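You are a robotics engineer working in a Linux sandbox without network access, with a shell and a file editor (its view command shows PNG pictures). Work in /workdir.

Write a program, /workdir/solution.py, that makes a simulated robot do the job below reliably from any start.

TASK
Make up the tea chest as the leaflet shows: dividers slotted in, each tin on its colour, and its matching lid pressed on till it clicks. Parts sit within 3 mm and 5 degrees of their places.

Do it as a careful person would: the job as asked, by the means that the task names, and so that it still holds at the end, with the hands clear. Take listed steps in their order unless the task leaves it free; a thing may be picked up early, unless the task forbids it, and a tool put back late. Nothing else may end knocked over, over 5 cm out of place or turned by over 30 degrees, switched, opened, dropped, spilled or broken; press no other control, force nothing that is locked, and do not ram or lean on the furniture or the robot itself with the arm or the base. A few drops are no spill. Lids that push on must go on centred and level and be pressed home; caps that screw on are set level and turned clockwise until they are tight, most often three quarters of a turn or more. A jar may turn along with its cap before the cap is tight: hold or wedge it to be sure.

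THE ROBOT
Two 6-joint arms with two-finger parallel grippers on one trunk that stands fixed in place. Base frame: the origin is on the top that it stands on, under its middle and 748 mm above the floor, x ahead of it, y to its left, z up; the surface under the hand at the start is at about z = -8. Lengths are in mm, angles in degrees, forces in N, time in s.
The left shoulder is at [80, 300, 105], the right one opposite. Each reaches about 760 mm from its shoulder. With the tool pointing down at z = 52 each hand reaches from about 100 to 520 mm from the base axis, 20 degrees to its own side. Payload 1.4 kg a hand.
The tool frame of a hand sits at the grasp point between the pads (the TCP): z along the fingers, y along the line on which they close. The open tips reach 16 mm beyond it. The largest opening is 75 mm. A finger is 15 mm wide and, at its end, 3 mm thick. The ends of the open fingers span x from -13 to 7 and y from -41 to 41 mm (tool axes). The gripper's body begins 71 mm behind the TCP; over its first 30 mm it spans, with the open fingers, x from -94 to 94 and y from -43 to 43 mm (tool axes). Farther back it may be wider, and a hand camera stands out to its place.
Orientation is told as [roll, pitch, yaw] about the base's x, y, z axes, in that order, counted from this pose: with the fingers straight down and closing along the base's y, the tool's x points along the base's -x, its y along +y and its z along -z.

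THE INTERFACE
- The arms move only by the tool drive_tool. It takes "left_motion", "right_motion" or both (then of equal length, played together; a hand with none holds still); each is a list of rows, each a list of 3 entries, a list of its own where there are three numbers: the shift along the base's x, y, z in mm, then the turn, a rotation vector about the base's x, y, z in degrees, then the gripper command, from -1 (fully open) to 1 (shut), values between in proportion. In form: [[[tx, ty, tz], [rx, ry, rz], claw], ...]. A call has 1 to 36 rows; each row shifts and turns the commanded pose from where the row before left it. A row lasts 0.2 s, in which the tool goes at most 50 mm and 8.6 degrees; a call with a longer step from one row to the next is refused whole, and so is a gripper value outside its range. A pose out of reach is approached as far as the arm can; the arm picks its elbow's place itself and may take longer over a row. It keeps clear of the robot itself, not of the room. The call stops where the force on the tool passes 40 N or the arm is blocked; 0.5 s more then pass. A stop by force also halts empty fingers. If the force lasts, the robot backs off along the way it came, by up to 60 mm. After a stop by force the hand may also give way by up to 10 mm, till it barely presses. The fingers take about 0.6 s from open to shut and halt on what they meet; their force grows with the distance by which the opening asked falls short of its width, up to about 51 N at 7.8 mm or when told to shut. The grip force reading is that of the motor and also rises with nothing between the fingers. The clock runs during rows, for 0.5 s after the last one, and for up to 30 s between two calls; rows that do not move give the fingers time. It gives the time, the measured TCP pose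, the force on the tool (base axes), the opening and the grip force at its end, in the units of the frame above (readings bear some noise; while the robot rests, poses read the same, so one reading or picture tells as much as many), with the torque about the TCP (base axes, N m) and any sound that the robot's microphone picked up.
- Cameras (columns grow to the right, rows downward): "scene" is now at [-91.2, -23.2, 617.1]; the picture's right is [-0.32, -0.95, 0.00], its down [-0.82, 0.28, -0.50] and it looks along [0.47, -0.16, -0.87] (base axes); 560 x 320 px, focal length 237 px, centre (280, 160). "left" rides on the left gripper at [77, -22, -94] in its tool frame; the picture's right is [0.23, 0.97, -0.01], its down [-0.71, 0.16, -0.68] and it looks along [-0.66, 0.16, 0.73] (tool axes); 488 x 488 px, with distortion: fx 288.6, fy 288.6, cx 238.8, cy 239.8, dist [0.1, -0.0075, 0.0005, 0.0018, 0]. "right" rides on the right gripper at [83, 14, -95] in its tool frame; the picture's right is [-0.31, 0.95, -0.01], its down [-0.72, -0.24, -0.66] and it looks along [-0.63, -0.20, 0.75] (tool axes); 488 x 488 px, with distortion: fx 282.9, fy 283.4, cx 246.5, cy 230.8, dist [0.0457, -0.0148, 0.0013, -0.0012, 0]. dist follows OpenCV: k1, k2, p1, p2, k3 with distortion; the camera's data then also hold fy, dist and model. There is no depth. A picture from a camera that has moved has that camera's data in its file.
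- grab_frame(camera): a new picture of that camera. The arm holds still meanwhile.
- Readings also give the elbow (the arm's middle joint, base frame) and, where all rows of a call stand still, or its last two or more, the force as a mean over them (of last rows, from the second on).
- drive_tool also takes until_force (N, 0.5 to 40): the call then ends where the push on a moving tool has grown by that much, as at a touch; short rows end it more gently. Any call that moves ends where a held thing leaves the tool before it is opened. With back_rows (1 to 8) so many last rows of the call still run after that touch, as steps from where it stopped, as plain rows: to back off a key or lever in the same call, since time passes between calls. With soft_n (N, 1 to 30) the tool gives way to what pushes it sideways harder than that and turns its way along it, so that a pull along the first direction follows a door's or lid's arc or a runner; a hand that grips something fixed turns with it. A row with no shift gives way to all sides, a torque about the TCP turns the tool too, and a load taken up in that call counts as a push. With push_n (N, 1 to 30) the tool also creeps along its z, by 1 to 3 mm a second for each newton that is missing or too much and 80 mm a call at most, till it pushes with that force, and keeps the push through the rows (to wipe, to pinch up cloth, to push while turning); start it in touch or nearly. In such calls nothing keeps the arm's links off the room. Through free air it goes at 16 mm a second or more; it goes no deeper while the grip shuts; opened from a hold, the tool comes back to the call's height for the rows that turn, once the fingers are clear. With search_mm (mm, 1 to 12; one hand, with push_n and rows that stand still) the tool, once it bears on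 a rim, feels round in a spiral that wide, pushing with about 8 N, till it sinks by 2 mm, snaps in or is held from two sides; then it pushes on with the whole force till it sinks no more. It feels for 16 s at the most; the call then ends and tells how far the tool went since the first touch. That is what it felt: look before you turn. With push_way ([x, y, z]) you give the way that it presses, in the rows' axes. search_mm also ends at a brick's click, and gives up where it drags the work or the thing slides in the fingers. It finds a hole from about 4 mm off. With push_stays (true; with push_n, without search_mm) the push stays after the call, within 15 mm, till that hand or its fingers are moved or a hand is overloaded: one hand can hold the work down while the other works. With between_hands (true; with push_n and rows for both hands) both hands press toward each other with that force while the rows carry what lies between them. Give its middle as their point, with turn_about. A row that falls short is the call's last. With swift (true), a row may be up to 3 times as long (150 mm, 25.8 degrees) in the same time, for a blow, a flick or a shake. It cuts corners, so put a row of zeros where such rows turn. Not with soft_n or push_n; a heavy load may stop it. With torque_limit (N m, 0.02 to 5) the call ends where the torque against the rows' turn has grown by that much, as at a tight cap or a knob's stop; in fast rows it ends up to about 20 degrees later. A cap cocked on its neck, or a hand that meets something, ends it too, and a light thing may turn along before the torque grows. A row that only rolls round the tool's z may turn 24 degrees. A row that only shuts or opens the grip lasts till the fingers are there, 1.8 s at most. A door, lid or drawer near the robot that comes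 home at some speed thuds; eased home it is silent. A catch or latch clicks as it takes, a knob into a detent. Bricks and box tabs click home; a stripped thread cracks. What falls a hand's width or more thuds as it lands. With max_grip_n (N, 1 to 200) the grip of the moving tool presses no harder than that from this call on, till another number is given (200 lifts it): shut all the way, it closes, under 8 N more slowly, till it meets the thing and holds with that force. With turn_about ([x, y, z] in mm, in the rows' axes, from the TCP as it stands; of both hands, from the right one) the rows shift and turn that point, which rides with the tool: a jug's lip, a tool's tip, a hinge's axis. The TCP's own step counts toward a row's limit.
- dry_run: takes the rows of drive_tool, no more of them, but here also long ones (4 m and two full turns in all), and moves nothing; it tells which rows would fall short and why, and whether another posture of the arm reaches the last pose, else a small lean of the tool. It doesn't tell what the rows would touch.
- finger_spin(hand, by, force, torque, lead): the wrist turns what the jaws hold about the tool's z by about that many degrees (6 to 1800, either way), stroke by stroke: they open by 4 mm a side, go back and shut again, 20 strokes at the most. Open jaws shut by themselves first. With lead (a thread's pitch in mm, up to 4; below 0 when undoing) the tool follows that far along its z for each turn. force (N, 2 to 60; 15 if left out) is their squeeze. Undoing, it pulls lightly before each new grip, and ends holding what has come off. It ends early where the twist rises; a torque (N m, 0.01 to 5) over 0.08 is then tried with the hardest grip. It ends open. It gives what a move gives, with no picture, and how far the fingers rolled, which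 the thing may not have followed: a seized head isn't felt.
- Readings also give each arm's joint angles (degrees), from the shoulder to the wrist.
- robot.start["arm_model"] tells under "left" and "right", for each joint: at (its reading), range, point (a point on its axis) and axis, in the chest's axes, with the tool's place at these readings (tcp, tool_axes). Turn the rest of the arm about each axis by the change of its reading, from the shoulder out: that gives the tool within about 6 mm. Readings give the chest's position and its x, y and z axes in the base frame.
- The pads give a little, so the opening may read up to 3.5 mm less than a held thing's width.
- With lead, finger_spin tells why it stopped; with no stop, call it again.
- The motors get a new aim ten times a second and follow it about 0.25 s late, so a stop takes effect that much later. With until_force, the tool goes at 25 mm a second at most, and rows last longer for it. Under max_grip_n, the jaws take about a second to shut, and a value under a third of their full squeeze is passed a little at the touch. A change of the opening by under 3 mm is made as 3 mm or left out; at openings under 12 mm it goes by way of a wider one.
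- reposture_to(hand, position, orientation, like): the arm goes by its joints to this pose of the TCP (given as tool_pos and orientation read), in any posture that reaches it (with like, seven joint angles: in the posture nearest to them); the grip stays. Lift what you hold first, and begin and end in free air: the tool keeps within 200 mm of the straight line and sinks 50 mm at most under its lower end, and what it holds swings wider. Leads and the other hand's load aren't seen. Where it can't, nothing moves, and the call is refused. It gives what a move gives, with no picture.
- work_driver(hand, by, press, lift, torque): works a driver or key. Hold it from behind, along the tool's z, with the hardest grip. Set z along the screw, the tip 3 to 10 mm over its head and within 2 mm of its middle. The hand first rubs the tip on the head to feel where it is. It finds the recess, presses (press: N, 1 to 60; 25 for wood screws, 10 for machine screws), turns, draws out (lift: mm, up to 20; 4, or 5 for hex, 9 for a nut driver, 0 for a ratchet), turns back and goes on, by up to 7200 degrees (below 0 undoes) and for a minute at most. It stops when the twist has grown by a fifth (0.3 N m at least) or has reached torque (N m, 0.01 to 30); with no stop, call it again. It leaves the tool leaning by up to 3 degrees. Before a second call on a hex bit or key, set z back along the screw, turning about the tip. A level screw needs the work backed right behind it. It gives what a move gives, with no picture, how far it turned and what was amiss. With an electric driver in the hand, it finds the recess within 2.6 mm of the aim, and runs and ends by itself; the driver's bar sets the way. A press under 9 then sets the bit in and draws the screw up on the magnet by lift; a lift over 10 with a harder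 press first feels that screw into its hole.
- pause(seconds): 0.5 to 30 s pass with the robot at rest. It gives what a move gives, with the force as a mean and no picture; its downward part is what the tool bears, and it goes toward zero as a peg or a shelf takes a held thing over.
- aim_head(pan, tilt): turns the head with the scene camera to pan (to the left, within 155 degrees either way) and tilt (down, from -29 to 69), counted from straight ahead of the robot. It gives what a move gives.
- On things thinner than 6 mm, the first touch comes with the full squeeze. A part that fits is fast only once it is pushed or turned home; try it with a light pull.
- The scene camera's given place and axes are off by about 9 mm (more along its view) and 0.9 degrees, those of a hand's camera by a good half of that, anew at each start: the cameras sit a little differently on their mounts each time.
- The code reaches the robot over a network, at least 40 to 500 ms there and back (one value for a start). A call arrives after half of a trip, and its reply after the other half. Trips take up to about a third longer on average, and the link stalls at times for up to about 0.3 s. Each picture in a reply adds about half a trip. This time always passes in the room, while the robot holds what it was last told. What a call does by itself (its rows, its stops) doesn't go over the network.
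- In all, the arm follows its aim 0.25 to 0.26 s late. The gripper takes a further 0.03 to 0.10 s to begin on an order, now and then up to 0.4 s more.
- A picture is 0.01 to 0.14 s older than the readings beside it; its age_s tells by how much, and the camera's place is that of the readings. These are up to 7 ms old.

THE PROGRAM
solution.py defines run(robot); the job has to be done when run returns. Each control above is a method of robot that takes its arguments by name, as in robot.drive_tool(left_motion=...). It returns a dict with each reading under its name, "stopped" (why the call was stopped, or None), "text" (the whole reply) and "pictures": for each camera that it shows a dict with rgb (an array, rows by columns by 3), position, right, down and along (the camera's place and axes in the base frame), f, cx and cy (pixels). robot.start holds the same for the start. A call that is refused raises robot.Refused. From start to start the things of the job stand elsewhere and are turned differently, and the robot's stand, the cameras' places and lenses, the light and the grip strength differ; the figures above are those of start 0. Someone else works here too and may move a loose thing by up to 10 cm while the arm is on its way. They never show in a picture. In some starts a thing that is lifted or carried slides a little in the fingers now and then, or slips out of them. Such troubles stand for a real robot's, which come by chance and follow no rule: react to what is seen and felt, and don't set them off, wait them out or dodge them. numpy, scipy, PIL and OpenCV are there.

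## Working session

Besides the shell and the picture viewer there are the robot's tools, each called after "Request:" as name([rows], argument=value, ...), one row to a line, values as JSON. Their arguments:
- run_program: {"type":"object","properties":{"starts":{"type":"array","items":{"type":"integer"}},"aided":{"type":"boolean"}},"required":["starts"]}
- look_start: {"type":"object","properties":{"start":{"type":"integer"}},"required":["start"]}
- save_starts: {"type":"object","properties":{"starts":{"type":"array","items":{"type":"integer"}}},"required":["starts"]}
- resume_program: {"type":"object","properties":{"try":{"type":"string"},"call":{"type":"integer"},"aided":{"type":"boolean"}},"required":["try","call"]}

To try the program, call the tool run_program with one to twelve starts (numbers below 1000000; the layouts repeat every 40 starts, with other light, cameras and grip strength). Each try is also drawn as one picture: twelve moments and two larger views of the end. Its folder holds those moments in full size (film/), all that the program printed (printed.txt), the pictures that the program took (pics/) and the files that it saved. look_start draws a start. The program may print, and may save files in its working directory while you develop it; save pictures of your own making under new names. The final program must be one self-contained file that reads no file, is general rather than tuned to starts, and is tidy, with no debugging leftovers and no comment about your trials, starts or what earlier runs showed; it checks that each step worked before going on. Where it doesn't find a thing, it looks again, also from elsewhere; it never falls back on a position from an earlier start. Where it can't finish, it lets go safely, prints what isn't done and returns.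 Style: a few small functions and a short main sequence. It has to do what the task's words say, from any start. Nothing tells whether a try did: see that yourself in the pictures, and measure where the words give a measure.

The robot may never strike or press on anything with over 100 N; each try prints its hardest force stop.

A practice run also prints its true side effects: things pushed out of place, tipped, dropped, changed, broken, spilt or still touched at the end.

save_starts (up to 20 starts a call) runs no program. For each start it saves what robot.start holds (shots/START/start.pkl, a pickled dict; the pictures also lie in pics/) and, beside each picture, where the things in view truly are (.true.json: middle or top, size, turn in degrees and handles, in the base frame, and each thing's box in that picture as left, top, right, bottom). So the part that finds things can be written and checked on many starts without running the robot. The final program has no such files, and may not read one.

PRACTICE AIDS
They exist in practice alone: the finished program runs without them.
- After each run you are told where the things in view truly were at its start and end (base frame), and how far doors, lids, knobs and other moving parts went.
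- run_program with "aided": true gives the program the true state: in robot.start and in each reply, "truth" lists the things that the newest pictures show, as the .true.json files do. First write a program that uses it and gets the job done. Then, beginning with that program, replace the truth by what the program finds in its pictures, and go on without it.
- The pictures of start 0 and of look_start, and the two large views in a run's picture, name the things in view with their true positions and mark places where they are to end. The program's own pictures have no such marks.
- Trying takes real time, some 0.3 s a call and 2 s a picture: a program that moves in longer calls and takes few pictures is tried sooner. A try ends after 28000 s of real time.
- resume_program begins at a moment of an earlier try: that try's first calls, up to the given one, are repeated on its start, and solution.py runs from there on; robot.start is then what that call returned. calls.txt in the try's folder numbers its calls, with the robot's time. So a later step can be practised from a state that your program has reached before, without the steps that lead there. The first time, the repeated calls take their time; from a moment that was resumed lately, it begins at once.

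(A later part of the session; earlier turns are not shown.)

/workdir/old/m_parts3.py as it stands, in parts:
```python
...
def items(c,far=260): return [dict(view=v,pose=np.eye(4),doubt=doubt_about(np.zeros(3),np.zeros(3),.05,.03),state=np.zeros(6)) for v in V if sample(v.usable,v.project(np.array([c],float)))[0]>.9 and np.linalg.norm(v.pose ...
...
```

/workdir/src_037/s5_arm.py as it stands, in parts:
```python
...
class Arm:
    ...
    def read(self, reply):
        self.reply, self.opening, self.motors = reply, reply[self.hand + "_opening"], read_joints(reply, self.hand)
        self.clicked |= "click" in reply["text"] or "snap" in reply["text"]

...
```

Request:
run_program(starts=[1021,1062,1103,1146,1189,1234,1278,1291,1337,1384,1425,1470])

```text
start 1021: the program ran to its end; ended at 2359 s after 1122 calls; force stops 0; side effects: none; picture: runs/037_start1021/film.png
truly, at the start (base frame, mm): long divider middle [349.0, -203.0, 21.0], turned 121.0 degrees; short divider middle [235.0, -106.0, 21.0], turned 121.0 degrees; short divider middle [307.0, -228.0, 21.0], turned 121.0 degrees; short divider middle [380.0, -350.0, 21.0], turned 121.0 degrees; black tea tin middle [326.0, 79.0, 31.0], turned 21.0 degrees; yellow tea tin middle [290.0, -41.0, 31.0], turned 36.0 degrees; blue tea tin middle [343.0, -20.0, 31.0], turned 81.0 degrees; red tea tin middle [95.0, -60.0, 12.0], turned 127.0 degrees; orange tea tin middle [351.0, 209.0, 31.0], turned 153.0 degrees; green tea tin middle [179.0, 173.0, 20.0], turned -11.0 degrees; white tea tin middle [172.0, -2.0, 31.0], turned 53.0 degrees; purple tea tin middle [269.0, 224.0, 20.0], turned 156.0 degrees; black tin lid middle [714.0, -493.0, -3.0], turned -28.0 degrees; yellow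 tin lid middle [501.0, -412.0, 8.0], turned -39.0 degrees; blue tin lid middle [487.0, -597.0, -3.0], turned -147.0 degrees; red tin lid middle [569.0, -312.0, 8.0], turned 2.0 degrees
truly, at the end (base frame, mm): long divider middle [452.0, -142.0, 27.0], turned -59.0 degrees; short divider middle [422.0, -91.0, 27.0], turned 31.0 degrees; short divider middle [452.0, -142.0, 27.0], turned -149.0 degrees; short divider middle [482.0, -192.0, 27.0], turned -149.0 degrees; black tea tin middle [433.0, -50.0, 37.0], turned 153.0 degrees; yellow tea tin middle [462.0, -102.0, 37.0], turned -28.0 degrees; blue tea tin middle [492.0, -152.0, 37.0], turned 21.0 degrees; red tea tin middle [522.0, -203.0, 37.0], turned -56.0 degrees; orange tea tin middle [381.0, -80.0, 37.0], turned 169.0 degrees; green tea tin middle [412.0, -131.0, 37.0], turned -101.0 degrees; white tea tin middle [441.0, -183.0, 37.0], turned -32.0 degrees; purple tea tin middle [472.0, -232.0, 37.0], turned 62.0 degrees; black tin lid middle [433.0, -50.0, 64.0], turned 6.0 degrees; yellow tin lid middle [462.0, -102.0, 64.0], turned 2.0 degrees; blue tin lid middle [492.0, -152.0, 64.0], turned -92.0 degrees; red tin lid middle [522.0, -203.0, 64.0], turned 18.0 degrees
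The chest is made up.

start 1062: the program ran to its end; ended at 1526 s after 947 calls; force stops 0; side effects: none; picture: runs/037_start1062/film.png
truly, at the start (base frame, mm): long divider middle [298.0, -141.0, 21.0], turned 104.0 degrees; short divider middle [220.0, -21.0, 21.0], turned 104.0 degrees; short divider middle [253.0, -152.0, 21.0], turned 104.0 degrees; short divider middle [286.0, -284.0, 21.0], turned 104.0 degrees; black tea tin middle [186.0, -53.0, 30.0], turned 18.0 degrees; yellow tea tin middle [312.0, 283.0, 20.0], turned 115.0 degrees; blue tea tin middle [327.0, 215.0, 30.0], turned -127.0 degrees; red tea tin middle [122.0, 77.0, 24.0], turned 85.0 degrees; orange tea tin middle [398.0, 85.0, 30.0], turned 4.0 degrees; green tea tin middle [187.0, 98.0, 30.0], turned 53.0 degrees; white tea tin middle [234.0, 181.0, 30.0], turned 89.0 degrees; purple tea tin middle [309.0, 61.0, 30.0], turned -111.0 degrees; black tin lid middle [401.0, -403.0, 8.0], turned 45.0 degrees; yellow tin lid middle [530.0, -308.0, 8.0], turned 112.0 degrees; blue tin lid middle [361.0, -602.0, -2.0], turned -9.0 degrees; red tin lid middle [478.0, -332.0, 8.0], turned -53.0 degrees
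truly, at the end (base frame, mm): long divider middle [407.0, -114.0, 27.0], turned 104.0 degrees; short divider middle [393.0, -60.0, 27.0], turned 14.0 degrees; short divider middle [407.0, -114.0, 27.0], turned 14.0 degrees; short divider middle [421.0, -169.0, 27.0], turned -166.0 degrees; black tea tin middle [413.0, -25.0, 36.0], turned 18.0 degrees; yellow tea tin middle [427.0, -79.0, 36.0], turned 109.0 degrees; blue tea tin middle [441.0, -134.0, 36.0], turned 171.0 degrees; red tea tin middle [455.0, -189.0, 36.0], turned -156.0 degrees; orange tea tin middle [359.0, -39.0, 36.0], turned 10.0 degrees; green tea tin middle [373.0, -93.0, 36.0], turned 41.0 degrees; white tea tin middle [386.0, -149.0, 36.0], turned 78.0 degrees; purple tea tin middle [401.0, -203.0, 36.0], turned -107.0 degrees; black tin lid middle [413.0, -25.0, 62.0], turned 98.0 degrees; yellow tin lid middle [427.0, -79.0, 62.0], turned 150.0 degrees; blue tin lid middle [441.0, -134.0, 62.0], turned 61.0 degrees; red tin lid middle [455.0, -189.0, 62.0], turned -33.0 degrees
The chest is made up.

start 1103: the program ran to its end; ended at 2628 s after 1414 calls; force stops 0; side effects: none; picture: runs/037_start1103/film.png
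truly, at the start (base frame, mm): long divider middle [295.0, 54.0, 29.0], turned 87.0 degrees; short divider middle [254.0, 195.0, 29.0], turned 87.0 degrees; short divider middle [247.0, 56.0, 29.0], turned -118.0 degrees; short divider middle [218.0, -64.0, 29.0], turned 69.0 degrees; black tea tin middle [305.0, 257.0, 38.0], turned -146.0 degrees; yellow tea tin middle [562.0, 353.0, 20.0], turned 90.0 degrees; blue tea tin middle [423.0, 210.0, 38.0], turned -15.0 degrees; red tea tin middle [371.0, 453.0, 28.0], turned -123.0 degrees; orange tea tin middle [270.0, 327.0, 38.0], turned -65.0 degrees; green tea tin middle [163.0, 178.0, 20.0], turned 88.0 degrees; white tea tin middle [354.0, 316.0, 38.0], turned 14.0 degrees; purple tea tin middle [474.0, 447.0, 28.0], turned -146.0 degrees; black tin lid middle [336.0, -117.0, 16.0], turned 75.0 degrees; yellow tin lid middle [233.0, -300.0, 16.0], turned 51.0 degrees; blue tin lid middle [385.0, -332.0, 13.0], turned 167.0 degrees; red tin lid middle [381.0, -210.0, 16.0], turned -17.0 degrees
truly, at the end (base frame, mm): long divider middle [413.0, 48.0, 34.0], turned 87.0 degrees; short divider middle [413.0, 48.0, 34.0], turned -3.0 degrees; short divider middle [416.0, 105.0, 34.0], turned 177.0 degrees; short divider middle [410.0, -10.0, 34.0], turned -3.0 degrees; black tea tin middle [447.0, 133.0, 44.0], turned -171.0 degrees; yellow tea tin middle [444.0, 75.0, 44.0], turned -102.0 degrees; blue tea tin middle [439.0, 18.0, 44.0], turned -48.0 degrees; red tea tin middle [438.0, -41.0, 44.0], turned -169.0 degrees; orange tea tin middle [388.0, 136.0, 44.0], turned -108.0 degrees; green tea tin middle [386.0, 78.0, 44.0], turned -70.0 degrees; white tea tin middle [383.0, 21.0, 44.0], turned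 -33.0 degrees; purple tea tin middle [380.0, -37.0, 44.0], turned 147.0 degrees; black tin lid middle [447.0, 133.0, 71.0], turned 100.0 degrees; yellow tin lid middle [444.0, 75.0, 71.0], turned -176.0 degrees; blue tin lid middle [439.0, 18.0, 71.0], turned -90.0 degrees; red tin lid middle [438.0, -41.0, 71.0], turned -9.0 degrees
The chest is made up.

start 1146: the program ran to its end; ended at 1445 s after 884 calls; force stops 0; side effects: none; picture: runs/037_start1146/film.png
truly, at the start (base frame, mm): long divider middle [280.0, -104.0, 22.0], turned 103.0 degrees; short divider middle [215.0, 25.0, 22.0], turned 105.0 degrees; short divider middle [251.0, -111.0, 22.0], turned 105.0 degrees; short divider middle [269.0, -236.0, 22.0], turned 106.0 degrees; black tea tin middle [375.0, 308.0, 31.0], turned -35.0 degrees; yellow tea tin middle [344.0, 233.0, 31.0], turned 10.0 degrees; blue tea tin middle [407.0, 98.0, 31.0], turned 114.0 degrees; red tea tin middle [251.0, 160.0, 31.0], turned 157.0 degrees; orange tea tin middle [145.0, 131.0, 31.0], turned -105.0 degrees; green tea tin middle [196.0, -40.0, 31.0], turned 63.0 degrees; white tea tin middle [201.0, 199.0, 31.0], turned -43.0 degrees; purple tea tin middle [272.0, 74.0, 31.0], turned -142.0 degrees; black tin lid middle [559.0, -272.0, 8.0], turned 35.0 degrees; yellow tin lid middle [318.0, -340.0, 8.0], turned 116.0 degrees; red tin lid middle [340.0, -448.0, 8.0], turned -135.0 degrees; orange tin lid middle [461.0, -471.0, 3.0], turned 11.0 degrees
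truly, at the end (base frame, mm): long divider middle [411.0, -69.0, 27.0], turned -75.0 degrees; short divider middle [396.0, -12.0, 27.0], turned 15.0 degrees; short divider middle [411.0, -69.0, 27.0], turned 14.0 degrees; short divider middle [426.0, -126.0, 27.0], turned 14.0 degrees; black tea tin middle [417.0, 24.0, 37.0], turned -57.0 degrees; yellow tea tin middle [432.0, -33.0, 37.0], turned 4.0 degrees; blue tea tin middle [447.0, -90.0, 37.0], turned 132.0 degrees; red tea tin middle [462.0, -147.0, 37.0], turned 145.0 degrees; orange tea tin middle [360.0, 9.0, 37.0], turned -80.0 degrees; green tea tin middle [376.0, -48.0, 37.0], turned 84.0 degrees; white tea tin middle [390.0, -106.0, 37.0], turned -45.0 degrees; purple tea tin middle [406.0, -161.0, 37.0], turned -140.0 degrees; black tin lid middle [417.0, 24.0, 64.0], turned 76.0 degrees; yellow tin lid middle [432.0, -33.0, 64.0], turned 157.0 degrees; blue tin lid middle [447.0, -90.0, 64.0], turned 116.0 degrees; red tin lid middle [462.0, -147.0, 64.0], turned -86.0 degrees
The chest is made up.

start 1189: the program ran to its end; ended at 1816 s after 936 calls; force stops 0; side effects: none; picture: runs/037_start1189/film.png
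truly, at the start (base frame, mm): long divider middle [286.0, 128.0, 29.0], turned 97.0 degrees; short divider middle [218.0, 263.0, 29.0], turned 97.0 degrees; short divider middle [237.0, 121.0, 29.0], turned 97.0 degrees; short divider middle [255.0, -20.0, 29.0], turned 97.0 degrees; black tea tin middle [467.0, 484.0, 39.0], turned -105.0 degrees; yellow tea tin middle [266.0, 465.0, 39.0], turned 173.0 degrees; blue tea tin middle [179.0, 270.0, 39.0], turned -99.0 degrees; red tea tin middle [244.0, 386.0, 39.0], turned 31.0 degrees; orange tea tin middle [389.0, 392.0, 39.0], turned 153.0 degrees; green tea tin middle [370.0, 549.0, 28.0], turned -68.0 degrees; white tea tin middle [355.0, 450.0, 39.0], turned -135.0 degrees; purple tea tin middle [163.0, 362.0, 39.0], turned -44.0 degrees; black tin lid middle [372.0, -265.0, 11.0], turned 177.0 degrees; yellow tin lid middle [341.0, -173.0, 16.0], turned 90.0 degrees; blue tin lid middle [256.0, -144.0, 16.0], turned -37.0 degrees; red tin lid middle [444.0, -32.0, 16.0], turned 178.0 degrees
truly, at the end (base frame, mm): long divider middle [403.0, 143.0, 35.0], turned 97.0 degrees; short divider middle [395.0, 202.0, 35.0], turned -173.0 degrees; short divider middle [403.0, 143.0, 35.0], turned -172.0 degrees; short divider middle [411.0, 85.0, 35.0], turned -172.0 degrees; black tea tin middle [422.0, 235.0, 45.0], turned -156.0 degrees; yellow tea tin middle [428.0, 176.0, 45.0], turned 102.0 degrees; blue tea tin middle [436.0, 117.0, 45.0], turned -158.0 degrees; red tea tin middle [444.0, 59.0, 45.0], turned -27.0 degrees; orange tea tin middle [364.0, 227.0, 45.0], turned 104.0 degrees; green tea tin middle [368.0, 167.0, 45.0], turned -137.0 degrees; white tea tin middle [376.0, 109.0, 45.0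], turned 161.0 degrees; purple tea tin middle [386.0, 51.0, 45.0], turned -150.0 degrees; black tin lid middle [422.0, 235.0, 72.0], turned 28.0 degrees; yellow tin lid middle [428.0, 176.0, 72.0], turned 128.0 degrees; blue tin lid middle [436.0, 117.0, 72.0], turned 0.0 degrees; red tin lid middle [444.0, 59.0, 72.0], turned 175.0 degrees
The chest is made up.

start 1234: the program ran to its end; ended at 1736 s after 1072 calls; force stops 0; side effects: none; picture: runs/037_start1234/film.png
truly, at the start (base frame, mm): long divider middle [283.0, 5.0, 24.0], turned -91.0 degrees; short divider middle [217.0, 127.0, 24.0], turned 87.0 degrees; short divider middle [236.0, 6.0, 24.0], turned 89.0 degrees; short divider middle [234.0, -129.0, 24.0], turned -91.0 degrees; black tea tin middle [402.0, 324.0, 34.0], turned 1.0 degrees; yellow tea tin middle [338.0, 174.0, 34.0], turned 84.0 degrees; blue tea tin middle [241.0, 237.0, 34.0], turned 30.0 degrees; red tea tin middle [326.0, 420.0, 16.0], turned -160.0 degrees; orange tea tin middle [397.0, 242.0, 34.0], turned -111.0 degrees; white tea tin middle [155.0, 150.0, 16.0], turned -86.0 degrees; purple tea tin middle [422.0, 405.0, 24.0], turned 98.0 degrees; black tin lid middle [460.0, -216.0, 12.0], turned 70.0 degrees; yellow tin lid middle [312.0, -175.0, 12.0], turned -38.0 degrees; blue tin lid middle [397.0, -200.0, 12.0], turned 130.0 degrees; red tin lid middle [391.0, -299.0, 12.0], turned 155.0 degrees; orange tin lid middle [276.0, -300.0, 12.0], turned -174.0 degrees
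truly, at the end (base frame, mm): long divider middle [395.0, 3.0, 30.0], turned -91.0 degrees; short divider middle [397.0, 60.0, 30.0], turned 180.0 degrees; short divider middle [396.0, 3.0, 30.0], turned -1.0 degrees; short divider middle [395.0, -52.0, 30.0], turned 179.0 degrees; black tea tin middle [426.0, 87.0, 39.0], turned -49.0 degrees; yellow tea tin middle [425.0, 31.0, 39.0], turned 70.0 degrees; blue tea tin middle [424.0, -25.0, 39.0], turned -9.0 degrees; red tea tin middle [424.0, -81.0, 39.0], turned 25.0 degrees; orange tea tin middle [369.0, 89.0, 39.0], turned -146.0 degrees; green tea tin middle [368.0, 32.0, 39.0], turned 49.0 degrees; white tea tin middle [367.0, -24.0, 39.0], turned 16.0 degrees; purple tea tin middle [367.0, -80.0, 39.0], turned 46.0 degrees; black tin lid middle [426.0, 87.0, 65.0], turned 179.0 degrees; yellow tin lid middle [425.0, 31.0, 65.0], turned -13.0 degrees; blue tin lid middle [424.0, -25.0, 65.0], turned 154.0 degrees; red tin lid middle [424.0, -81.0, 65.0], turned -175.0 degrees
The chest is made up.

start 1278: the program ran to its end; ended at 2803 s after 1786 calls; force stops 0; side effects: none; picture: runs/037_start1278/film.png
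truly, at the start (base frame, mm): long divider middle [296.0, 147.0, 21.0], turned -103.0 degrees; short divider middle [235.0, 291.0, 21.0], turned 94.0 degrees; short divider middle [244.0, 150.0, 21.0], turned 94.0 degrees; short divider middle [254.0, 10.0, 21.0], turned 94.0 degrees; black tea tin middle [424.0, 320.0, 31.0], turned 3.0 degrees; yellow tea tin middle [201.0, 240.0, 31.0], turned 79.0 degrees; orange tea tin middle [207.0, 163.0, 31.0], turned 99.0 degrees; green tea tin middle [501.0, 569.0, 20.0], turned 144.0 degrees; white tea tin middle [375.0, 484.0, 31.0], turned 170.0 degrees; purple tea tin middle [304.0, 531.0, 31.0], turned 173.0 degrees; black tin lid middle [352.0, -58.0, 8.0], turned -79.0 degrees; yellow tin lid middle [220.0, -10.0, 8.0], turned 11.0 degrees; blue tin lid middle [505.0, -243.0, -3.0], turned -118.0 degrees; red tin lid middle [485.0, -3.0, 8.0], turned 126.0 degrees; orange tin lid middle [247.0, -135.0, 8.0], turned 29.0 degrees; green tin lid middle [336.0, -206.0, 8.0], turned 41.0 degrees
truly, at the end (base frame, mm): long divider middle [411.0, 162.0, 27.0], turned -86.0 degrees; short divider middle [407.0, 219.0, 27.0], turned -176.0 degrees; short divider middle [411.0, 162.0, 27.0], turned -176.0 degrees; short divider middle [415.0, 103.0, 27.0], turned -176.0 degrees; black tea tin middle [434.0, 251.0, 37.0], turned -52.0 degrees; yellow tea tin middle [438.0, 193.0, 37.0], turned 39.0 degrees; blue tea tin middle [443.0, 135.0, 37.0], turned 130.0 degrees; red tea tin middle [446.0, 78.0, 37.0], turned -116.0 degrees; orange tea tin middle [375.0, 247.0, 37.0], turned 103.0 degrees; green tea tin middle [380.0, 189.0, 37.0], turned 65.0 degrees; white tea tin middle [384.0, 131.0, 37.0], turned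 100.0 degrees; purple tea tin middle [386.0, 72.0, 37.0], turned 91.0 degrees; black tin lid middle [434.0, 251.0, 63.0], turned -51.0 degrees; yellow tin lid middle [438.0, 193.0, 63.0], turned 41.0 degrees; blue tin lid middle [443.0, 135.0, 63.0], turned 13.0 degrees; red tin lid middle [446.0, 78.0, 63.0], turned 92.0 degrees
The chest is made up.

start 1291: the program ran to its end; ended at 1810 s after 1028 calls; force stops 0; side effects: none; picture: runs/037_start1291/film.png
truly, at the start (base frame, mm): long divider middle [278.0, 59.0, 22.0], turned 81.0 degrees; short divider middle [252.0, 207.0, 22.0], turned 81.0 degrees; short divider middle [230.0, 67.0, 22.0], turned 81.0 degrees; short divider middle [208.0, -73.0, 22.0], turned 81.0 degrees; black tea tin middle [278.0, 396.0, 31.0], turned 155.0 degrees; blue tea tin middle [257.0, 304.0, 31.0], turned 26.0 degrees; red tea tin middle [364.0, 213.0, 31.0], turned -135.0 degrees; orange tea tin middle [329.0, 339.0, 31.0], turned -89.0 degrees; green tea tin middle [385.0, 394.0, 31.0], turned 4.0 degrees; white tea tin middle [477.0, 254.0, 31.0], turned -63.0 degrees; purple tea tin middle [519.0, 332.0, 31.0], turned -174.0 degrees; yellow tin lid middle [289.0, -265.0, 9.0], turned -167.0 degrees; blue tin lid middle [180.0, -270.0, 9.0], turned 154.0 degrees; red tin lid middle [451.0, -256.0, 9.0], turned -140.0 degrees; orange tin lid middle [324.0, -111.0, 9.0], turned 7.0 degrees; green tin lid middle [387.0, -178.0, 9.0], turned 105.0 degrees
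truly, at the end (base frame, mm): long divider middle [395.0, 42.0, 28.0], turned 81.0 degrees; short divider middle [404.0, 99.0, 28.0], turned 172.0 degrees; short divider middle [395.0, 41.0, 28.0], turned 172.0 degrees; short divider middle [386.0, -17.0, 28.0], turned -9.0 degrees; black tea tin middle [437.0, 124.0, 37.0], turned 89.0 degrees; yellow tea tin middle [429.0, 66.0, 37.0], turned -139.0 degrees; blue tea tin middle [419.0, 8.0, 37.0], turned -43.0 degrees; red tea tin middle [411.0, -50.0, 37.0], turned -175.0 degrees; orange tea tin middle [380.0, 133.0, 37.0], turned -142.0 degrees; green tea tin middle [371.0, 75.0, 37.0], turned -67.0 degrees; white tea tin middle [361.0, 17.0, 37.0], turned -116.0 degrees; purple tea tin middle [353.0, -41.0, 37.0], turned 129.0 degrees; black tin lid middle [437.0, 124.0, 64.0], turned -140.0 degrees; yellow tin lid middle [429.0, 66.0, 64.0], turned -120.0 degrees; blue tin lid middle [419.0, 8.0, 64.0], turned -30.0 degrees; red tin lid middle [411.0, -50.0, 64.0], turned -115.0 degrees
The chest is made up.

start 1337: the program ran to its end; ended at 1881 s after 1094 calls; force stops 0; side effects: none; picture: runs/037_start1337/film.png
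truly, at the start (base frame, mm): long divider middle [284.0, 28.0, 25.0], turned 88.0 degrees; short divider middle [238.0, 174.0, 25.0], turned 121.0 degrees; short divider middle [234.0, 29.0, 25.0], turned 88.0 degrees; short divider middle [230.0, -115.0, 25.0], turned 88.0 degrees; black tea tin middle [416.0, 406.0, 35.0], turned 161.0 degrees; yellow tea tin middle [333.0, 292.0, 35.0], turned -80.0 degrees; blue tea tin middle [391.0, 313.0, 35.0], turned -65.0 degrees; red tea tin middle [198.0, 270.0, 35.0], turned -15.0 degrees; orange tea tin middle [496.0, 393.0, 35.0], turned 6.0 degrees; green tea tin middle [146.0, 146.0, 15.0], turned 82.0 degrees; white tea tin middle [221.0, 342.0, 35.0], turned 51.0 degrees; purple tea tin middle [433.0, 208.0, 35.0], turned -56.0 degrees; yellow tin lid middle [409.0, -189.0, 11.0], turned -64.0 degrees; blue tin lid middle [320.0, -233.0, 11.0], turned 108.0 degrees; red tin lid middle [393.0, -304.0, 11.0], turned -123.0 degrees; orange tin lid middle [189.0, -199.0, 11.0], turned 34.0 degrees
truly, at the end (base frame, mm): long divider middle [404.0, 25.0, 31.0], turned 88.0 degrees; short divider middle [406.0, 85.0, 31.0], turned 178.0 degrees; short divider middle [405.0, 24.0, 31.0], turned 178.0 degrees; short divider middle [403.0, -35.0, 31.0], turned -2.0 degrees; black tea tin middle [437.0, 114.0, 41.0], turned 34.0 degrees; yellow tea tin middle [435.0, 53.0, 41.0], turned -124.0 degrees; blue tea tin middle [433.0, -7.0, 41.0], turned -117.0 degrees; red tea tin middle [431.0, -66.0, 41.0], turned -7.0 degrees; orange tea tin middle [376.0, 115.0, 41.0], turned -76.0 degrees; green tea tin middle [376.0, 54.0, 41.0], turned 95.0 degrees; white tea tin middle [374.0, -5.0, 41.0], turned -40.0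 degrees; purple tea tin middle [372.0, -64.0, 41.0], turned -92.0 degrees; black tin lid middle [437.0, 114.0, 68.0], turned 143.0 degrees; yellow tin lid middle [435.0, 53.0, 68.0], turned -51.0 degrees; blue tin lid middle [433.0, -7.0, 68.0], turned 133.0 degrees; red tin lid middle [431.0, -66.0, 68.0], turned -89.0 degrees
The chest is made up.

start 1384: the program ran to its end; ended at 1793 s after 987 calls; force stops 0; side effects: none; picture: runs/037_start1384/film.png
truly, at the start (base frame, mm): long divider middle [276.0, 48.0, 20.0], turned 94.0 degrees; short divider middle [220.0, 180.0, 20.0], turned 94.0 degrees; short divider middle [230.0, 45.0, 20.0], turned -112.0 degrees; short divider middle [252.0, -84.0, 20.0], turned 93.0 degrees; black tea tin middle [429.0, 279.0, 29.0], turned 5.0 degrees; yellow tea tin middle [378.0, 465.0, 19.0], turned -31.0 degrees; blue tea tin middle [245.0, 370.0, 29.0], turned -177.0 degrees; red tea tin middle [379.0, 265.0, 29.0], turned 103.0 degrees; orange tea tin middle [248.0, 288.0, 29.0], turned -88.0 degrees; green tea tin middle [132.0, 426.0, 19.0], turned 14.0 degrees; white tea tin middle [277.0, 197.0, 29.0], turned -91.0 degrees; purple tea tin middle [511.0, 388.0, 11.0], turned 94.0 degrees; black tin lid middle [306.0, -415.0, -3.0], turned 111.0 degrees; yellow tin lid middle [385.0, -171.0, 8.0], turned -171.0 degrees; blue tin lid middle [498.0, -383.0, -3.0], turned 161.0 degrees; red tin lid middle [461.0, -153.0, 8.0], turned 152.0 degrees
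truly, at the end (base frame, mm): long divider middle [388.0, 57.0, 26.0], turned 94.0 degrees; short divider middle [385.0, 113.0, 26.0], turned -176.0 degrees; short divider middle [388.0, 57.0, 26.0], turned 4.0 degrees; short divider middle [393.0, 1.0, 26.0], turned 4.0 degrees; black tea tin middle [411.0, 142.0, 35.0], turned -19.0 degrees; yellow tea tin middle [415.0, 87.0, 35.0], turned -97.0 degrees; blue tea tin middle [419.0, 32.0, 35.0], turned 134.0 degrees; orange tea tin middle [355.0, 138.0, 35.0], turned -120.0 degrees; green tea tin middle [358.0, 83.0, 35.0], turned -127.0 degrees; white tea tin middle [363.0, 27.0, 35.0], turned -108.0 degrees; purple tea tin middle [367.0, -29.0, 35.0], turned 119.0 degrees; black tin lid middle [411.0, 142.0, 61.0], turned -135.0 degrees; yellow tin lid middle [415.0, 87.0, 61.0], turned -152.0 degrees; blue tin lid middle [419.0, 32.0, 61.0], turned -146.0 degrees; red tin lid middle [422.0, -24.0, 61.0], turned 167.0 degrees; orange tin lid middle [355.0, 138.0, 61.0], turned -16.0 degrees
The chest is made up.

start 1425: the program ran to its end; ended at 1995 s after 1125 calls; force stops 0; side effects: none; picture: runs/037_start1425/film.png
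truly, at the start (base frame, mm): long divider middle [319.0, 101.0, 22.0], turned 75.0 degrees; short divider middle [308.0, 251.0, 22.0], turned 75.0 degrees; short divider middle [286.0, 115.0, 22.0], turned 74.0 degrees; short divider middle [235.0, -24.0, 22.0], turned 75.0 degrees; black tea tin middle [560.0, 304.0, 32.0], turned 149.0 degrees; yellow tea tin middle [276.0, 293.0, 32.0], turned -98.0 degrees; blue tea tin middle [582.0, 358.0, 32.0], turned 9.0 degrees; red tea tin middle [379.0, 363.0, 32.0], turned 94.0 degrees; orange tea tin middle [460.0, 413.0, 32.0], turned -7.0 degrees; green tea tin middle [292.0, 352.0, 32.0], turned 166.0 degrees; white tea tin middle [473.0, 223.0, 32.0], turned 19.0 degrees; purple tea tin middle [585.0, 483.0, 13.0], turned -20.0 degrees; black tin lid middle [350.0, -310.0, 7.0], turned 141.0 degrees; yellow tin lid middle [180.0, -153.0, 9.0], turned -14.0 degrees; blue tin lid middle [319.0, -120.0, 9.0], turned -123.0 degrees; red tin lid middle [213.0, -219.0, 9.0], turned -151.0 degrees
truly, at the end (base frame, mm): long divider middle [434.0, 71.0, 28.0], turned -105.0 degrees; short divider middle [449.0, 128.0, 28.0], turned -14.0 degrees; short divider middle [434.0, 71.0, 28.0], turned 166.0 degrees; short divider middle [419.0, 14.0, 28.0], turned 166.0 degrees; black tea tin middle [486.0, 149.0, 38.0], turned 94.0 degrees; yellow tea tin middle [471.0, 92.0, 38.0], turned -147.0 degrees; blue tea tin middle [455.0, 35.0, 38.0], turned -62.0 degrees; red tea tin middle [441.0, -22.0, 38.0], turned 30.0 degrees; orange tea tin middle [428.0, 164.0, 38.0], turned -82.0 degrees; green tea tin middle [414.0, 108.0, 38.0], turned 88.0 degrees; white tea tin middle [399.0, 50.0, 38.0], turned -33.0 degrees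; purple tea tin middle [383.0, -7.0, 38.0], turned 29.0 degrees; black tin lid middle [486.0, 149.0, 65.0], turned -159.0 degrees; yellow tin lid middle [471.0, 92.0, 65.0], turned 35.0 degrees; blue tin lid middle [455.0, 35.0, 65.0], turned -98.0 degrees; red tin lid middle [441.0, -22.0, 65.0], turned -93.0 degrees
The chest is made up.

start 1470: the program ran to its end; ended at 2037 s after 1196 calls; force stops 0; side effects: none; picture: runs/037_start1470/film.png
truly, at the start (base frame, mm): long divider middle [319.0, 239.0, 27.0], turned 78.0 degrees; short divider middle [300.0, 389.0, 27.0], turned 78.0 degrees; short divider middle [271.0, 249.0, 27.0], turned 78.0 degrees; short divider middle [242.0, 108.0, 27.0], turned 78.0 degrees; black tea tin middle [435.0, 560.0, 37.0], turned 171.0 degrees; yellow tea tin middle [407.0, 504.0, 37.0], turned -166.0 degrees; blue tea tin middle [529.0, 397.0, 37.0], turned -50.0 degrees; red tea tin middle [344.0, 594.0, 37.0], turned 95.0 degrees; orange tea tin middle [463.0, 392.0, 37.0], turned -24.0 degrees; green tea tin middle [556.0, 638.0, 18.0], turned 164.0 degrees; white tea tin middle [236.0, 473.0, 18.0], turned 83.0 degrees; purple tea tin middle [652.0, 483.0, 18.0], turned -100.0 degrees; black tin lid middle [204.0, 143.0, 14.0], turned -24.0 degrees; yellow tin lid middle [470.0, 10.0, 14.0], turned 136.0 degrees; blue tin lid middle [157.0, -144.0, 8.0], turned -159.0 degrees; red tin lid middle [443.0, -63.0, 14.0], turned -116.0 degrees
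truly, at the end (base frame, mm): long divider middle [437.0, 214.0, 33.0], turned 78.0 degrees; short divider middle [448.0, 273.0, 33.0], turned -12.0 degrees; short divider middle [437.0, 215.0, 33.0], turned 168.0 degrees; short divider middle [424.0, 156.0, 33.0], turned 168.0 degrees; black tea tin middle [484.0, 296.0, 43.0], turned 96.0 degrees; yellow tea tin middle [472.0, 238.0, 43.0], turned -157.0 degrees; blue tea tin middle [461.0, 179.0, 43.0], turned -118.0 degrees; red tea tin middle [447.0, 122.0, 43.0], turned 4.0 degrees; orange tea tin middle [426.0, 307.0, 43.0], turned 5.0 degrees; green tea tin middle [414.0, 249.0, 43.0], turned 18.0 degrees; white tea tin middle [401.0, 192.0, 43.0], turned -159.0 degrees; purple tea tin middle [389.0, 134.0, 43.0], turned -1.0 degrees; black tin lid middle [484.0, 296.0, 70.0], turned 23.0 degrees; yellow tin lid middle [472.0, 238.0, 70.0], turned 154.0 degrees; blue tin lid middle [461.0, 179.0, 70.0], turned -89.0 degrees; red tin lid middle [447.0, 122.0, 70.0], turned -127.0 degrees
The chest is made up.
```

```bash
cd /workdir/runs; ls -d 037_*; cat /tmp/m.py; echo ------; cat /tmp/legs.py; echo ------; cat /tmp/sheet.py
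```

```text
037_start1021
037_start1062
037_start1103
037_start1146
037_start1189
037_start1234
037_start1278
037_start1291
037_start1337
037_start1384
037_start1425
037_start1470
import numpy as np, cv2, glob, json, os
E={
161:dict(L=(348,132,92),S=[(347,188),(349,132),(350,75)],T=[(374,217),(376,161),(378,104),(379,49),(319,215),(319,158),(322,102),(324,47)]),
164:dict(L=(425,32,83),S=[(432,88),(425,32),(418,-24)],T=[(464,113),(457,56),(451,1),(444,-56),(407,119),(400,63),(394,7),(387,-48)]),
167:dict(L=(426,210,75),S=[(441,264),(427,209),(412,155)],T=[(475,284),(461,229),(447,174),(432,120),(422,299),(407,244),(393,189),(378,135)]),
168:dict(L=(378,37,94),S=[(374,93),(377,37),(381,-20)],T=[(399,124),(404,68),(408,10),(411,-46),(343,121),(348,63),(352,6),(355,-51)]),
174:dict(L=(412,156,81),S=[(421,214),(412,156),(402,98)],T=[(456,238),(446,180),(437,122),(428,64),(399,248),(388,189),(378,130),(369,74)]),
200:dict(L=(431,-202,102),S=[(419,-147),(431,-202),(443,-258)],T=[(440,-114),(454,-169),(464,-224),(477,-280),(386,-125),(398,-181),(408,-236),(421,-292)]),
243:dict(L=(382,-81,81),S=[(391,-23),(382,-80),(373,-138)],T=[(424,0),(415,-56),(407,-113),(397,-170),(367,10),(359,-47),(350,-105),(340,-161)]),
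286:dict(L=(389,61,95),S=[(385,118),(390,61),(394,4)],T=[(411,149),(416,92),(420,35),(425,-22),(354,145),(359,88),(364,31),(369,-27)]),
331:dict(L=(394,41,81),S=[(404,100),(395,41),(386,-17)],T=[(438,123),(427,66),(420,8),(410,-50),(379,134),(371,76),(362,17),(353,-41)]),
379:dict(L=(457,132,59),S=[(488,183),(457,132),(425,81)],T=[(529,192),(498,142),(467,91),(436,40),(479,223),(447,172),(415,122),(384,70)]),
422:dict(L=(407,-113,104),S=[(393,-59),(407,-113),(421,-167)],T=[(415,-25),(428,-79),(442,-133),(456,-187),(360,-38),(373,-91),(387,-147),(401,-202)]),
517:dict(L=(406,-158,93),S=[(403,-100),(406,-158),(409,-216)],T=[(430,-68),(435,-127),(438,-185),(441,-243),(372,-71),(375,-130),(380,-188),(383,-248)]),
}
tiles=[]
for s,e in E.items():
    S=np.array(e['S'],float); c=(S.sum(0)+np.array(e['L'][:2]))/4
    u=S[0]-S[2]; p=np.linalg.norm(u)/2; u/=2*p; v=np.array([u[1],-u[0]])
    want=[c+u*p*(1.5-i)+v*p*k for k in(.5,-.5) for i in range(4)]
    d=np.linalg.norm(np.array(e['T'])-want,axis=1)
    print(s,round(p,1),d.round(1),'max',d.max().round(1))
    im=cv2.imread(sorted(glob.glob(f'032_start{s}/film/11_*'))[0])
    js=sorted(glob.glob(f'032_start{s}/pics/*_scene.json'),key=lambda f:int(os.path.basename(f).split('_')[0]))[-1]
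    j=json.load(open(js))
    if s==161: print(j)
    P=np.array([*c,50.])-np.array(j['position'])
    x=j['cx']+j['f']*P@j['right']/(P@j['along']); y=j['cy']+j['f']*P@j['down']/(P@j['along'])
    k=640/560; x*=k; y=y*k+(400-320*k)/2
    M=np.array([[2.6,0,200-2.6*x],[0,2.6,170-2.6*y]])
    t=cv2.warpAffine(im,M,(400,300),flags=cv2.INTER_CUBIC)
    cv2.putText(t,str(s),(5,290),0,.7,(0,0,255),2); tiles.append(t)
cv2.imwrite('/tmp/ends32.png',np.vstack([np.hstack(tiles[i:i+4]) for i in (0,4,8)]))
------
import numpy as np, glob, json, os, pickle
C={161:(348,132,92),164:(425,32,83),167:(426,210,75),168:(378,37,94),174:(412,156,81),200:(431,-202,102),243:(382,-81,81),286:(389,61,95),331:(394,41,81),379:(457,132,59),422:(407,-113,104),517:(406,-158,93)}
M={'left':([77,-22,-94],[[.23,.97,-.01],[-.71,.16,-.68],[-.66,.16,.73]]),'right':([83,14,-95],[[-.31,.95,-.01],[-.72,-.24,-.66],[-.63,-.2,.75]])}
out={}
for s,(cx,cy,a) in C.items():
    u=np.array([np.cos(np.radians(a)),np.sin(np.radians(a))]); v=np.array([u[1],-u[0]])
    fs=sorted([f for f in glob.glob(f'032_start{s}/pics/*.json') if 'scene' not in f],key=lambda f:int(os.path.basename(f).split('_')[0]))
    legs=[]
    for f in fs:
        j=json.load(open(f)); h='left' if 'left' in f else 'right'
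        R=np.array([j['right'],j['down'],j['along']]).T@np.array(M[h][1]); t=np.array(j['position'])-R@M[h][0]
        p=t+R[:,2]*np.clip((t[2]-60)/max(-R[2,2],.3),0,90)
        d=p[:2]-[cx,cy]; over=abs(d@u)<115 and abs(d@v)<60 and t[2]<150
        if not legs or legs[-1][0]!=over: legs.append((over,[]))
        legs[-1][1].append((f,t))
    out[s]=legs
    print(s,len(fs),' '.join(('[%d]' if o else '%d')%len(l) for o,l in legs))
pickle.dump(out,open('/tmp/legs.pkl','wb'))
------
import pickle, cv2, numpy as np, os
out=pickle.load(open('/tmp/legs.pkl','rb'))
def tile(s,f,z):
    t=cv2.resize(cv2.imread(f[:-4]+'png'),(z,z),interpolation=cv2.INTER_AREA)
    cv2.putText(t,f"{s}:{os.path.basename(f).split('_')[0]}",(2,12),0,.4,(0,0,255),1); return t
def sheet(rows,n,z,name,per=1):
    R=[np.hstack([tile(s,f,z) for f,_ in l[:n]]+[np.zeros((z,z,3),np.uint8)]*(n-len(l[:n]))+[np.full((z,8,3),255,np.uint8)]) for s,l in rows]
    while len(R)%per: R.append(R[0]*0)
    cv2.imwrite(name,np.vstack([np.hstack(R[i:i+per]) for i in range(0,len(R),per)])); print(name,len(rows))
A,B,Cc=[],[],[]
for s,legs in out.items():
    first=max(range(8),key=lambda i:len(legs[i][1]))
    for i,(o,l) in enumerate(legs):
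        if i<=first: continue
        if not o and len(l)>6: A.append((s,l))
        if not o and len(l) in(5,6): B.append((s,l))
        if o and len(l)>=10 and i<len(legs)-3: Cc.append((s,l))
sheet(A,12,160,'/tmp/A.png'); sheet(B,6,140,'/tmp/B.png',2); sheet([(s,l[k:k+9]) for s,l in Cc for k in (0,9)],9,170,'/tmp/C.png')
```

```bash
cd /workdir; wc solution.py; md5sum solution.py; ls runs/037_1021* ; for d in runs/037_*; do echo $d; cat $d/printed.txt 2>/dev/null | tail -5; done
```

```text
  2021  13118 103568 solution.py
4133332054482791c1ab200f98c6191f  solution.py
runs/037_start1021
The chest is made up.
runs/037_start1062
The chest is made up.
runs/037_start1103
The chest is made up.
runs/037_start1146
The chest is made up.
runs/037_start1189
The chest is made up.
runs/037_start1234
The chest is made up.
runs/037_start1278
The chest is made up.
runs/037_start1291
The chest is made up.
runs/037_start1337
The chest is made up.
runs/037_start1384
The chest is made up.
runs/037_start1425
The chest is made up.
runs/037_start1470
The chest is made up.ls: cannot access 'runs/037_1021*': No such file or directory
```

```bash
cd /workdir/runs; export OMP_NUM_THREADS=1
python3 - <<'EOF'
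import re
E='''E={
1021:dict(L=(452,-142,121),S=[(422,-91),(452,-142),(482,-192)],T=[(433,-50),(462,-102),(492,-152),(522,-203),(381,-80),(412,-131),(441,-183),(472,-232)]),
1062:dict(L=(407,-114,104),S=[(393,-60),(407,-114),(421,-169)],T=[(413,-25),(427,-79),(441,-134),(455,-189),(359,-39),(373,-93),(386,-149),(401,-203)]),
1103:dict(L=(413,48,87),S=[(416,105),(413,48),(410,-10)],T=[(447,133),(444,75),(439,18),(438,-41),(388,136),(386,78),(383,21),(380,-37)]),
1146:dict(L=(411,-69,105),S=[(396,-12),(411,-69),(426,-126)],T=[(417,24),(432,-33),(447,-90),(462,-147),(360,9),(376,-48),(390,-106),(406,-161)]),
1189:dict(L=(403,143,97),S=[(395,202),(403,143),(411,85)],T=[(422,235),(428,176),(436,117),(444,59),(364,227),(368,167),(376,109),(386,51)]),
1234:dict(L=(395,3,89),S=[(397,60),(396,3),(395,-52)],T=[(426,87),(425,31),(424,-25),(424,-81),(369,89),(368,32),(367,-24),(367,-80)]),
1278:dict(L=(411,162,94),S=[(407,219),(411,162),(415,103)],T=[(434,251),(438,193),(443,135),(446,78),(375,247),(380,189),(384,131),(386,72)]),
1291:dict(L=(395,42,81),S=[(404,99),(395,41),(386,-17)],T=[(437,124),(429,66),(419,8),(411,-50),(380,133),(371,75),(361,17),(353,-41)]),
1337:dict(L=(404,25,88),S=[(406,85),(405,24),(403,-35)],T=[(437,114),(435,53),(433,-7),(431,-66),(376,115),(376,54),(374,-5),(372,-64)]),
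1384:dict(L=(388,57,94),S=[(385,113),(388,57),(393,1)],T=[(411,142),(415,87),(419,32),(422,-24),(355,138),(358,83),(363,27),(367,-29)]),
1425:dict(L=(434,71,75),S=[(449,128),(434,71),(419,14)],T=[(486,149),(471,92),(455,35),(441,-22),(428,164),(414,108),(399,50),(383,-7)]),
1470:dict(L=(437,214,78),S=[(448,273),(437,215),(424,156)],T=[(484,296),(472,238),(461,179),(447,122),(426,307),(414,249),(401,192),(389,134)]),
}
'''
m=open('/tmp/m.py').read()
m=re.sub(r'E=\{\n.*?\n\}\n',E,m,flags=re.S).replace('032_','037_').replace('ends32','ends37')
open('/tmp/m37.py','w').write(m)
ns={}; exec(E,ns)
l=open('/tmp/legs.py').read()
l=re.sub(r'C=\{.*\}\n','C='+repr({s:e['L'] for s,e in ns['E'].items()})+'\n',l,count=1).replace('032_','037_')
open('/tmp/legs37.py','w').write(l)
EOF
python3 /tmp/m37.py; python3 /tmp/legs37.py; python3 /tmp/sheet.py; ls 037_start1021 037_start1021/film
```

```text
1021 58.7 [1.2 0.6 0.2 0.6 1.2 0.6 1.2 0.6] max 1.2
1062 56.3 [0.6 1.  0.6 0.2 0.6 1.  0.9 0.2] max 1.0
1103 57.6 [0.9 0.8 1.3 1.2 0.9 0.2 0.6 0.2] max 1.3
1146 58.9 [0.  0.  0.  0.  0.  1.  1.  1.4] max 1.4
1189 59.0 [1.8 0.6 1.  0.6 2.2 2.3 2.  0.6] max 2.3
1234 56.0 [0.8 0.8 0.8 1.8 1.  0.2 0.2 0.8] max 1.8
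1278 58.1 [0.5 0.5 1.1 1.5 1.1 0.5 0.5 2.1] max 2.1
1291 58.7 [0.6 0.6 0.6 0.6 0.6 0.6 0.6 0.6] max 0.6
1337 60.0 [0.2 1.  1.2 1.2 0.9 1.7 0.6 0.6] max 1.7
1384 56.1 [1.1 0.5 1.1 1.1 1.1 0.5 0.5 0.5] max 1.1
1425 58.9 [1.  1.  0.  1.  0.  1.4 1.  0. ] max 1.4
1470 59.7 [0.4 0.4 1.3 1.5 1.5 1.1 0.8 1.3] max 1.5
1021 242 37 [4] 3 [4] 3 [4] 3 [4] 3 [7] 3 [5] 3 [4] 10 [5] 6 [6] 3 [6] 3 [6] 3 [6] 3 [5] 3 [7] 3 [7] 12 [7] 6 [8] 3 [6] 3 [7] 6 [15]
1062 211 6 [1] 1 [1] 18 [4] 3 [4] 3 [4] 3 [4] 3 [5] 6 [6] 3 [6] 5 [2] 4 [5] 3 [6] 3 [5] 3 [5] 3 [7] 3 [7] 3 [6] 3 [6] 3 [8] 3 [8] 3 [6] 3 [17]
1103 290 48 [4] 3 [4] 3 [14] 3 [5] 6 [8] 3 [8] 3 [8] 3 [5] 3 [6] 9 [4] 3 [4] 3 [6] 3 [5] 6 [6] 3 [5] 3 [8] 3 [10] 6 [6] 3 [8] 3 [7] 3 [7] 3 [6] 7 [13]
1146 203 7 [2] 2 [1] 2 [1] 11 [4] 3 [4] 3 [5] 3 [4] 3 [6] 3 [5] 3 [6] 3 [7] 3 [6] 3 [5] 3 [6] 3 [6] 3 [6] 3 [7] 3 [6] 3 [5] 3 [6] 3 [5] 3 [7] 3 [14]
1189 211 9 [2] 16 [4] 3 [4] 3 [4] 3 [4] 3 [5] 3 [6] 3 [5] 3 [5] 3 [4] 3 [4] 5 [5] 3 [5] 3 [8] 3 [8] 3 [7] 6 [6] 3 [7] 3 [5] 3 [8] 6 [15]
1234 217 2 [2] 3 [1] 16 [4] 3 [4] 3 [4] 3 [4] 6 [5] 3 [5] 3 [4] 3 [5] 3 [5] 6 [7] 3 [5] 3 [7] 3 [5] 3 [7] 3 [12] 6 [7] 3 [6] 3 [7] 3 [8] 3 [16]
1278 278 2 [1] 7 [1] 2 [1] 33 [6] 3 [4] 3 [8] 3 [4] 16 [2] 4 [9] 3 [6] 3 [9] 3 [8] 3 [5] 3 [7] 3 [6] 3 [15] 6 [5] 3 [8] 3 [7] 3 [13] 6 [6] 6 [7] 3 [16]
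1291 217 5 [1] 23 [6] 3 [4] 3 [5] 3 [4] 3 [5] 3 [4] 3 [6] 3 [7] 1 [4] 3 [6] 3 [5] 3 [6] 3 [4] 3 [8] 3 [6] 3 [8] 6 [5] 3 [7] 3 [5] 3 [8] 3 [14]
1337 228 6 [1] 24 [4] 3 [5] 3 [4] 3 [5] 6 [5] 3 [5] 3 [6] 9 [5] 3 [7] 3 [5] 9 [5] 3 [4] 3 [7] 3 [5] 3 [8] 6 [7] 3 [7] 3 [7] 3 [7] 3 [14]
1384 212 11 [1] 16 [4] 3 [4] 3 [4] 3 [4] 3 [7] 3 [6] 3 [5] 3 [5] 9 [3] 4 [5] 3 [6] 3 [5] 3 [7] 3 [6] 3 [5] 6 [7] 3 [6] 3 [5] 3 [5] 6 [15]
1425 231 8 [2] 20 [4] 3 [4] 3 [4] 3 [5] 3 [4] 5 [4] 3 [4] 3 [5] 8 [8] 3 [5] 3 [6] 3 [5] 3 [8] 3 [6] 3 [5] 9 [8] 3 [8] 3 [6] 6 [7] 6 [7] 1 [11]
1470 244 9 [2] 23 [4] 3 [4] 3 [5] 3 [4] 3 [5] 3 [6] 3 [5] 3 [5] 11 [4] 8 [5] 9 [4] 3 [5] 3 [5] 3 [6] 3 [7] 3 [6] 3 [7] 6 [7] 3 [6] 3 [9] 6 [16]
/tmp/A.png 13
/tmp/B.png 27
/tmp/C.png 10
037_start1021:
calls.txt
film
film.png
pics
printed.txt
solution.py

037_start1021/film:
00_0s.png
01_62s.png
02_127s.png
03_223s.png
04_370s.png
05_568s.png
06_780s.png
07_1023s.png
08_1263s.png
09_1564s.png
10_1926s.png
11_2359s.png
```

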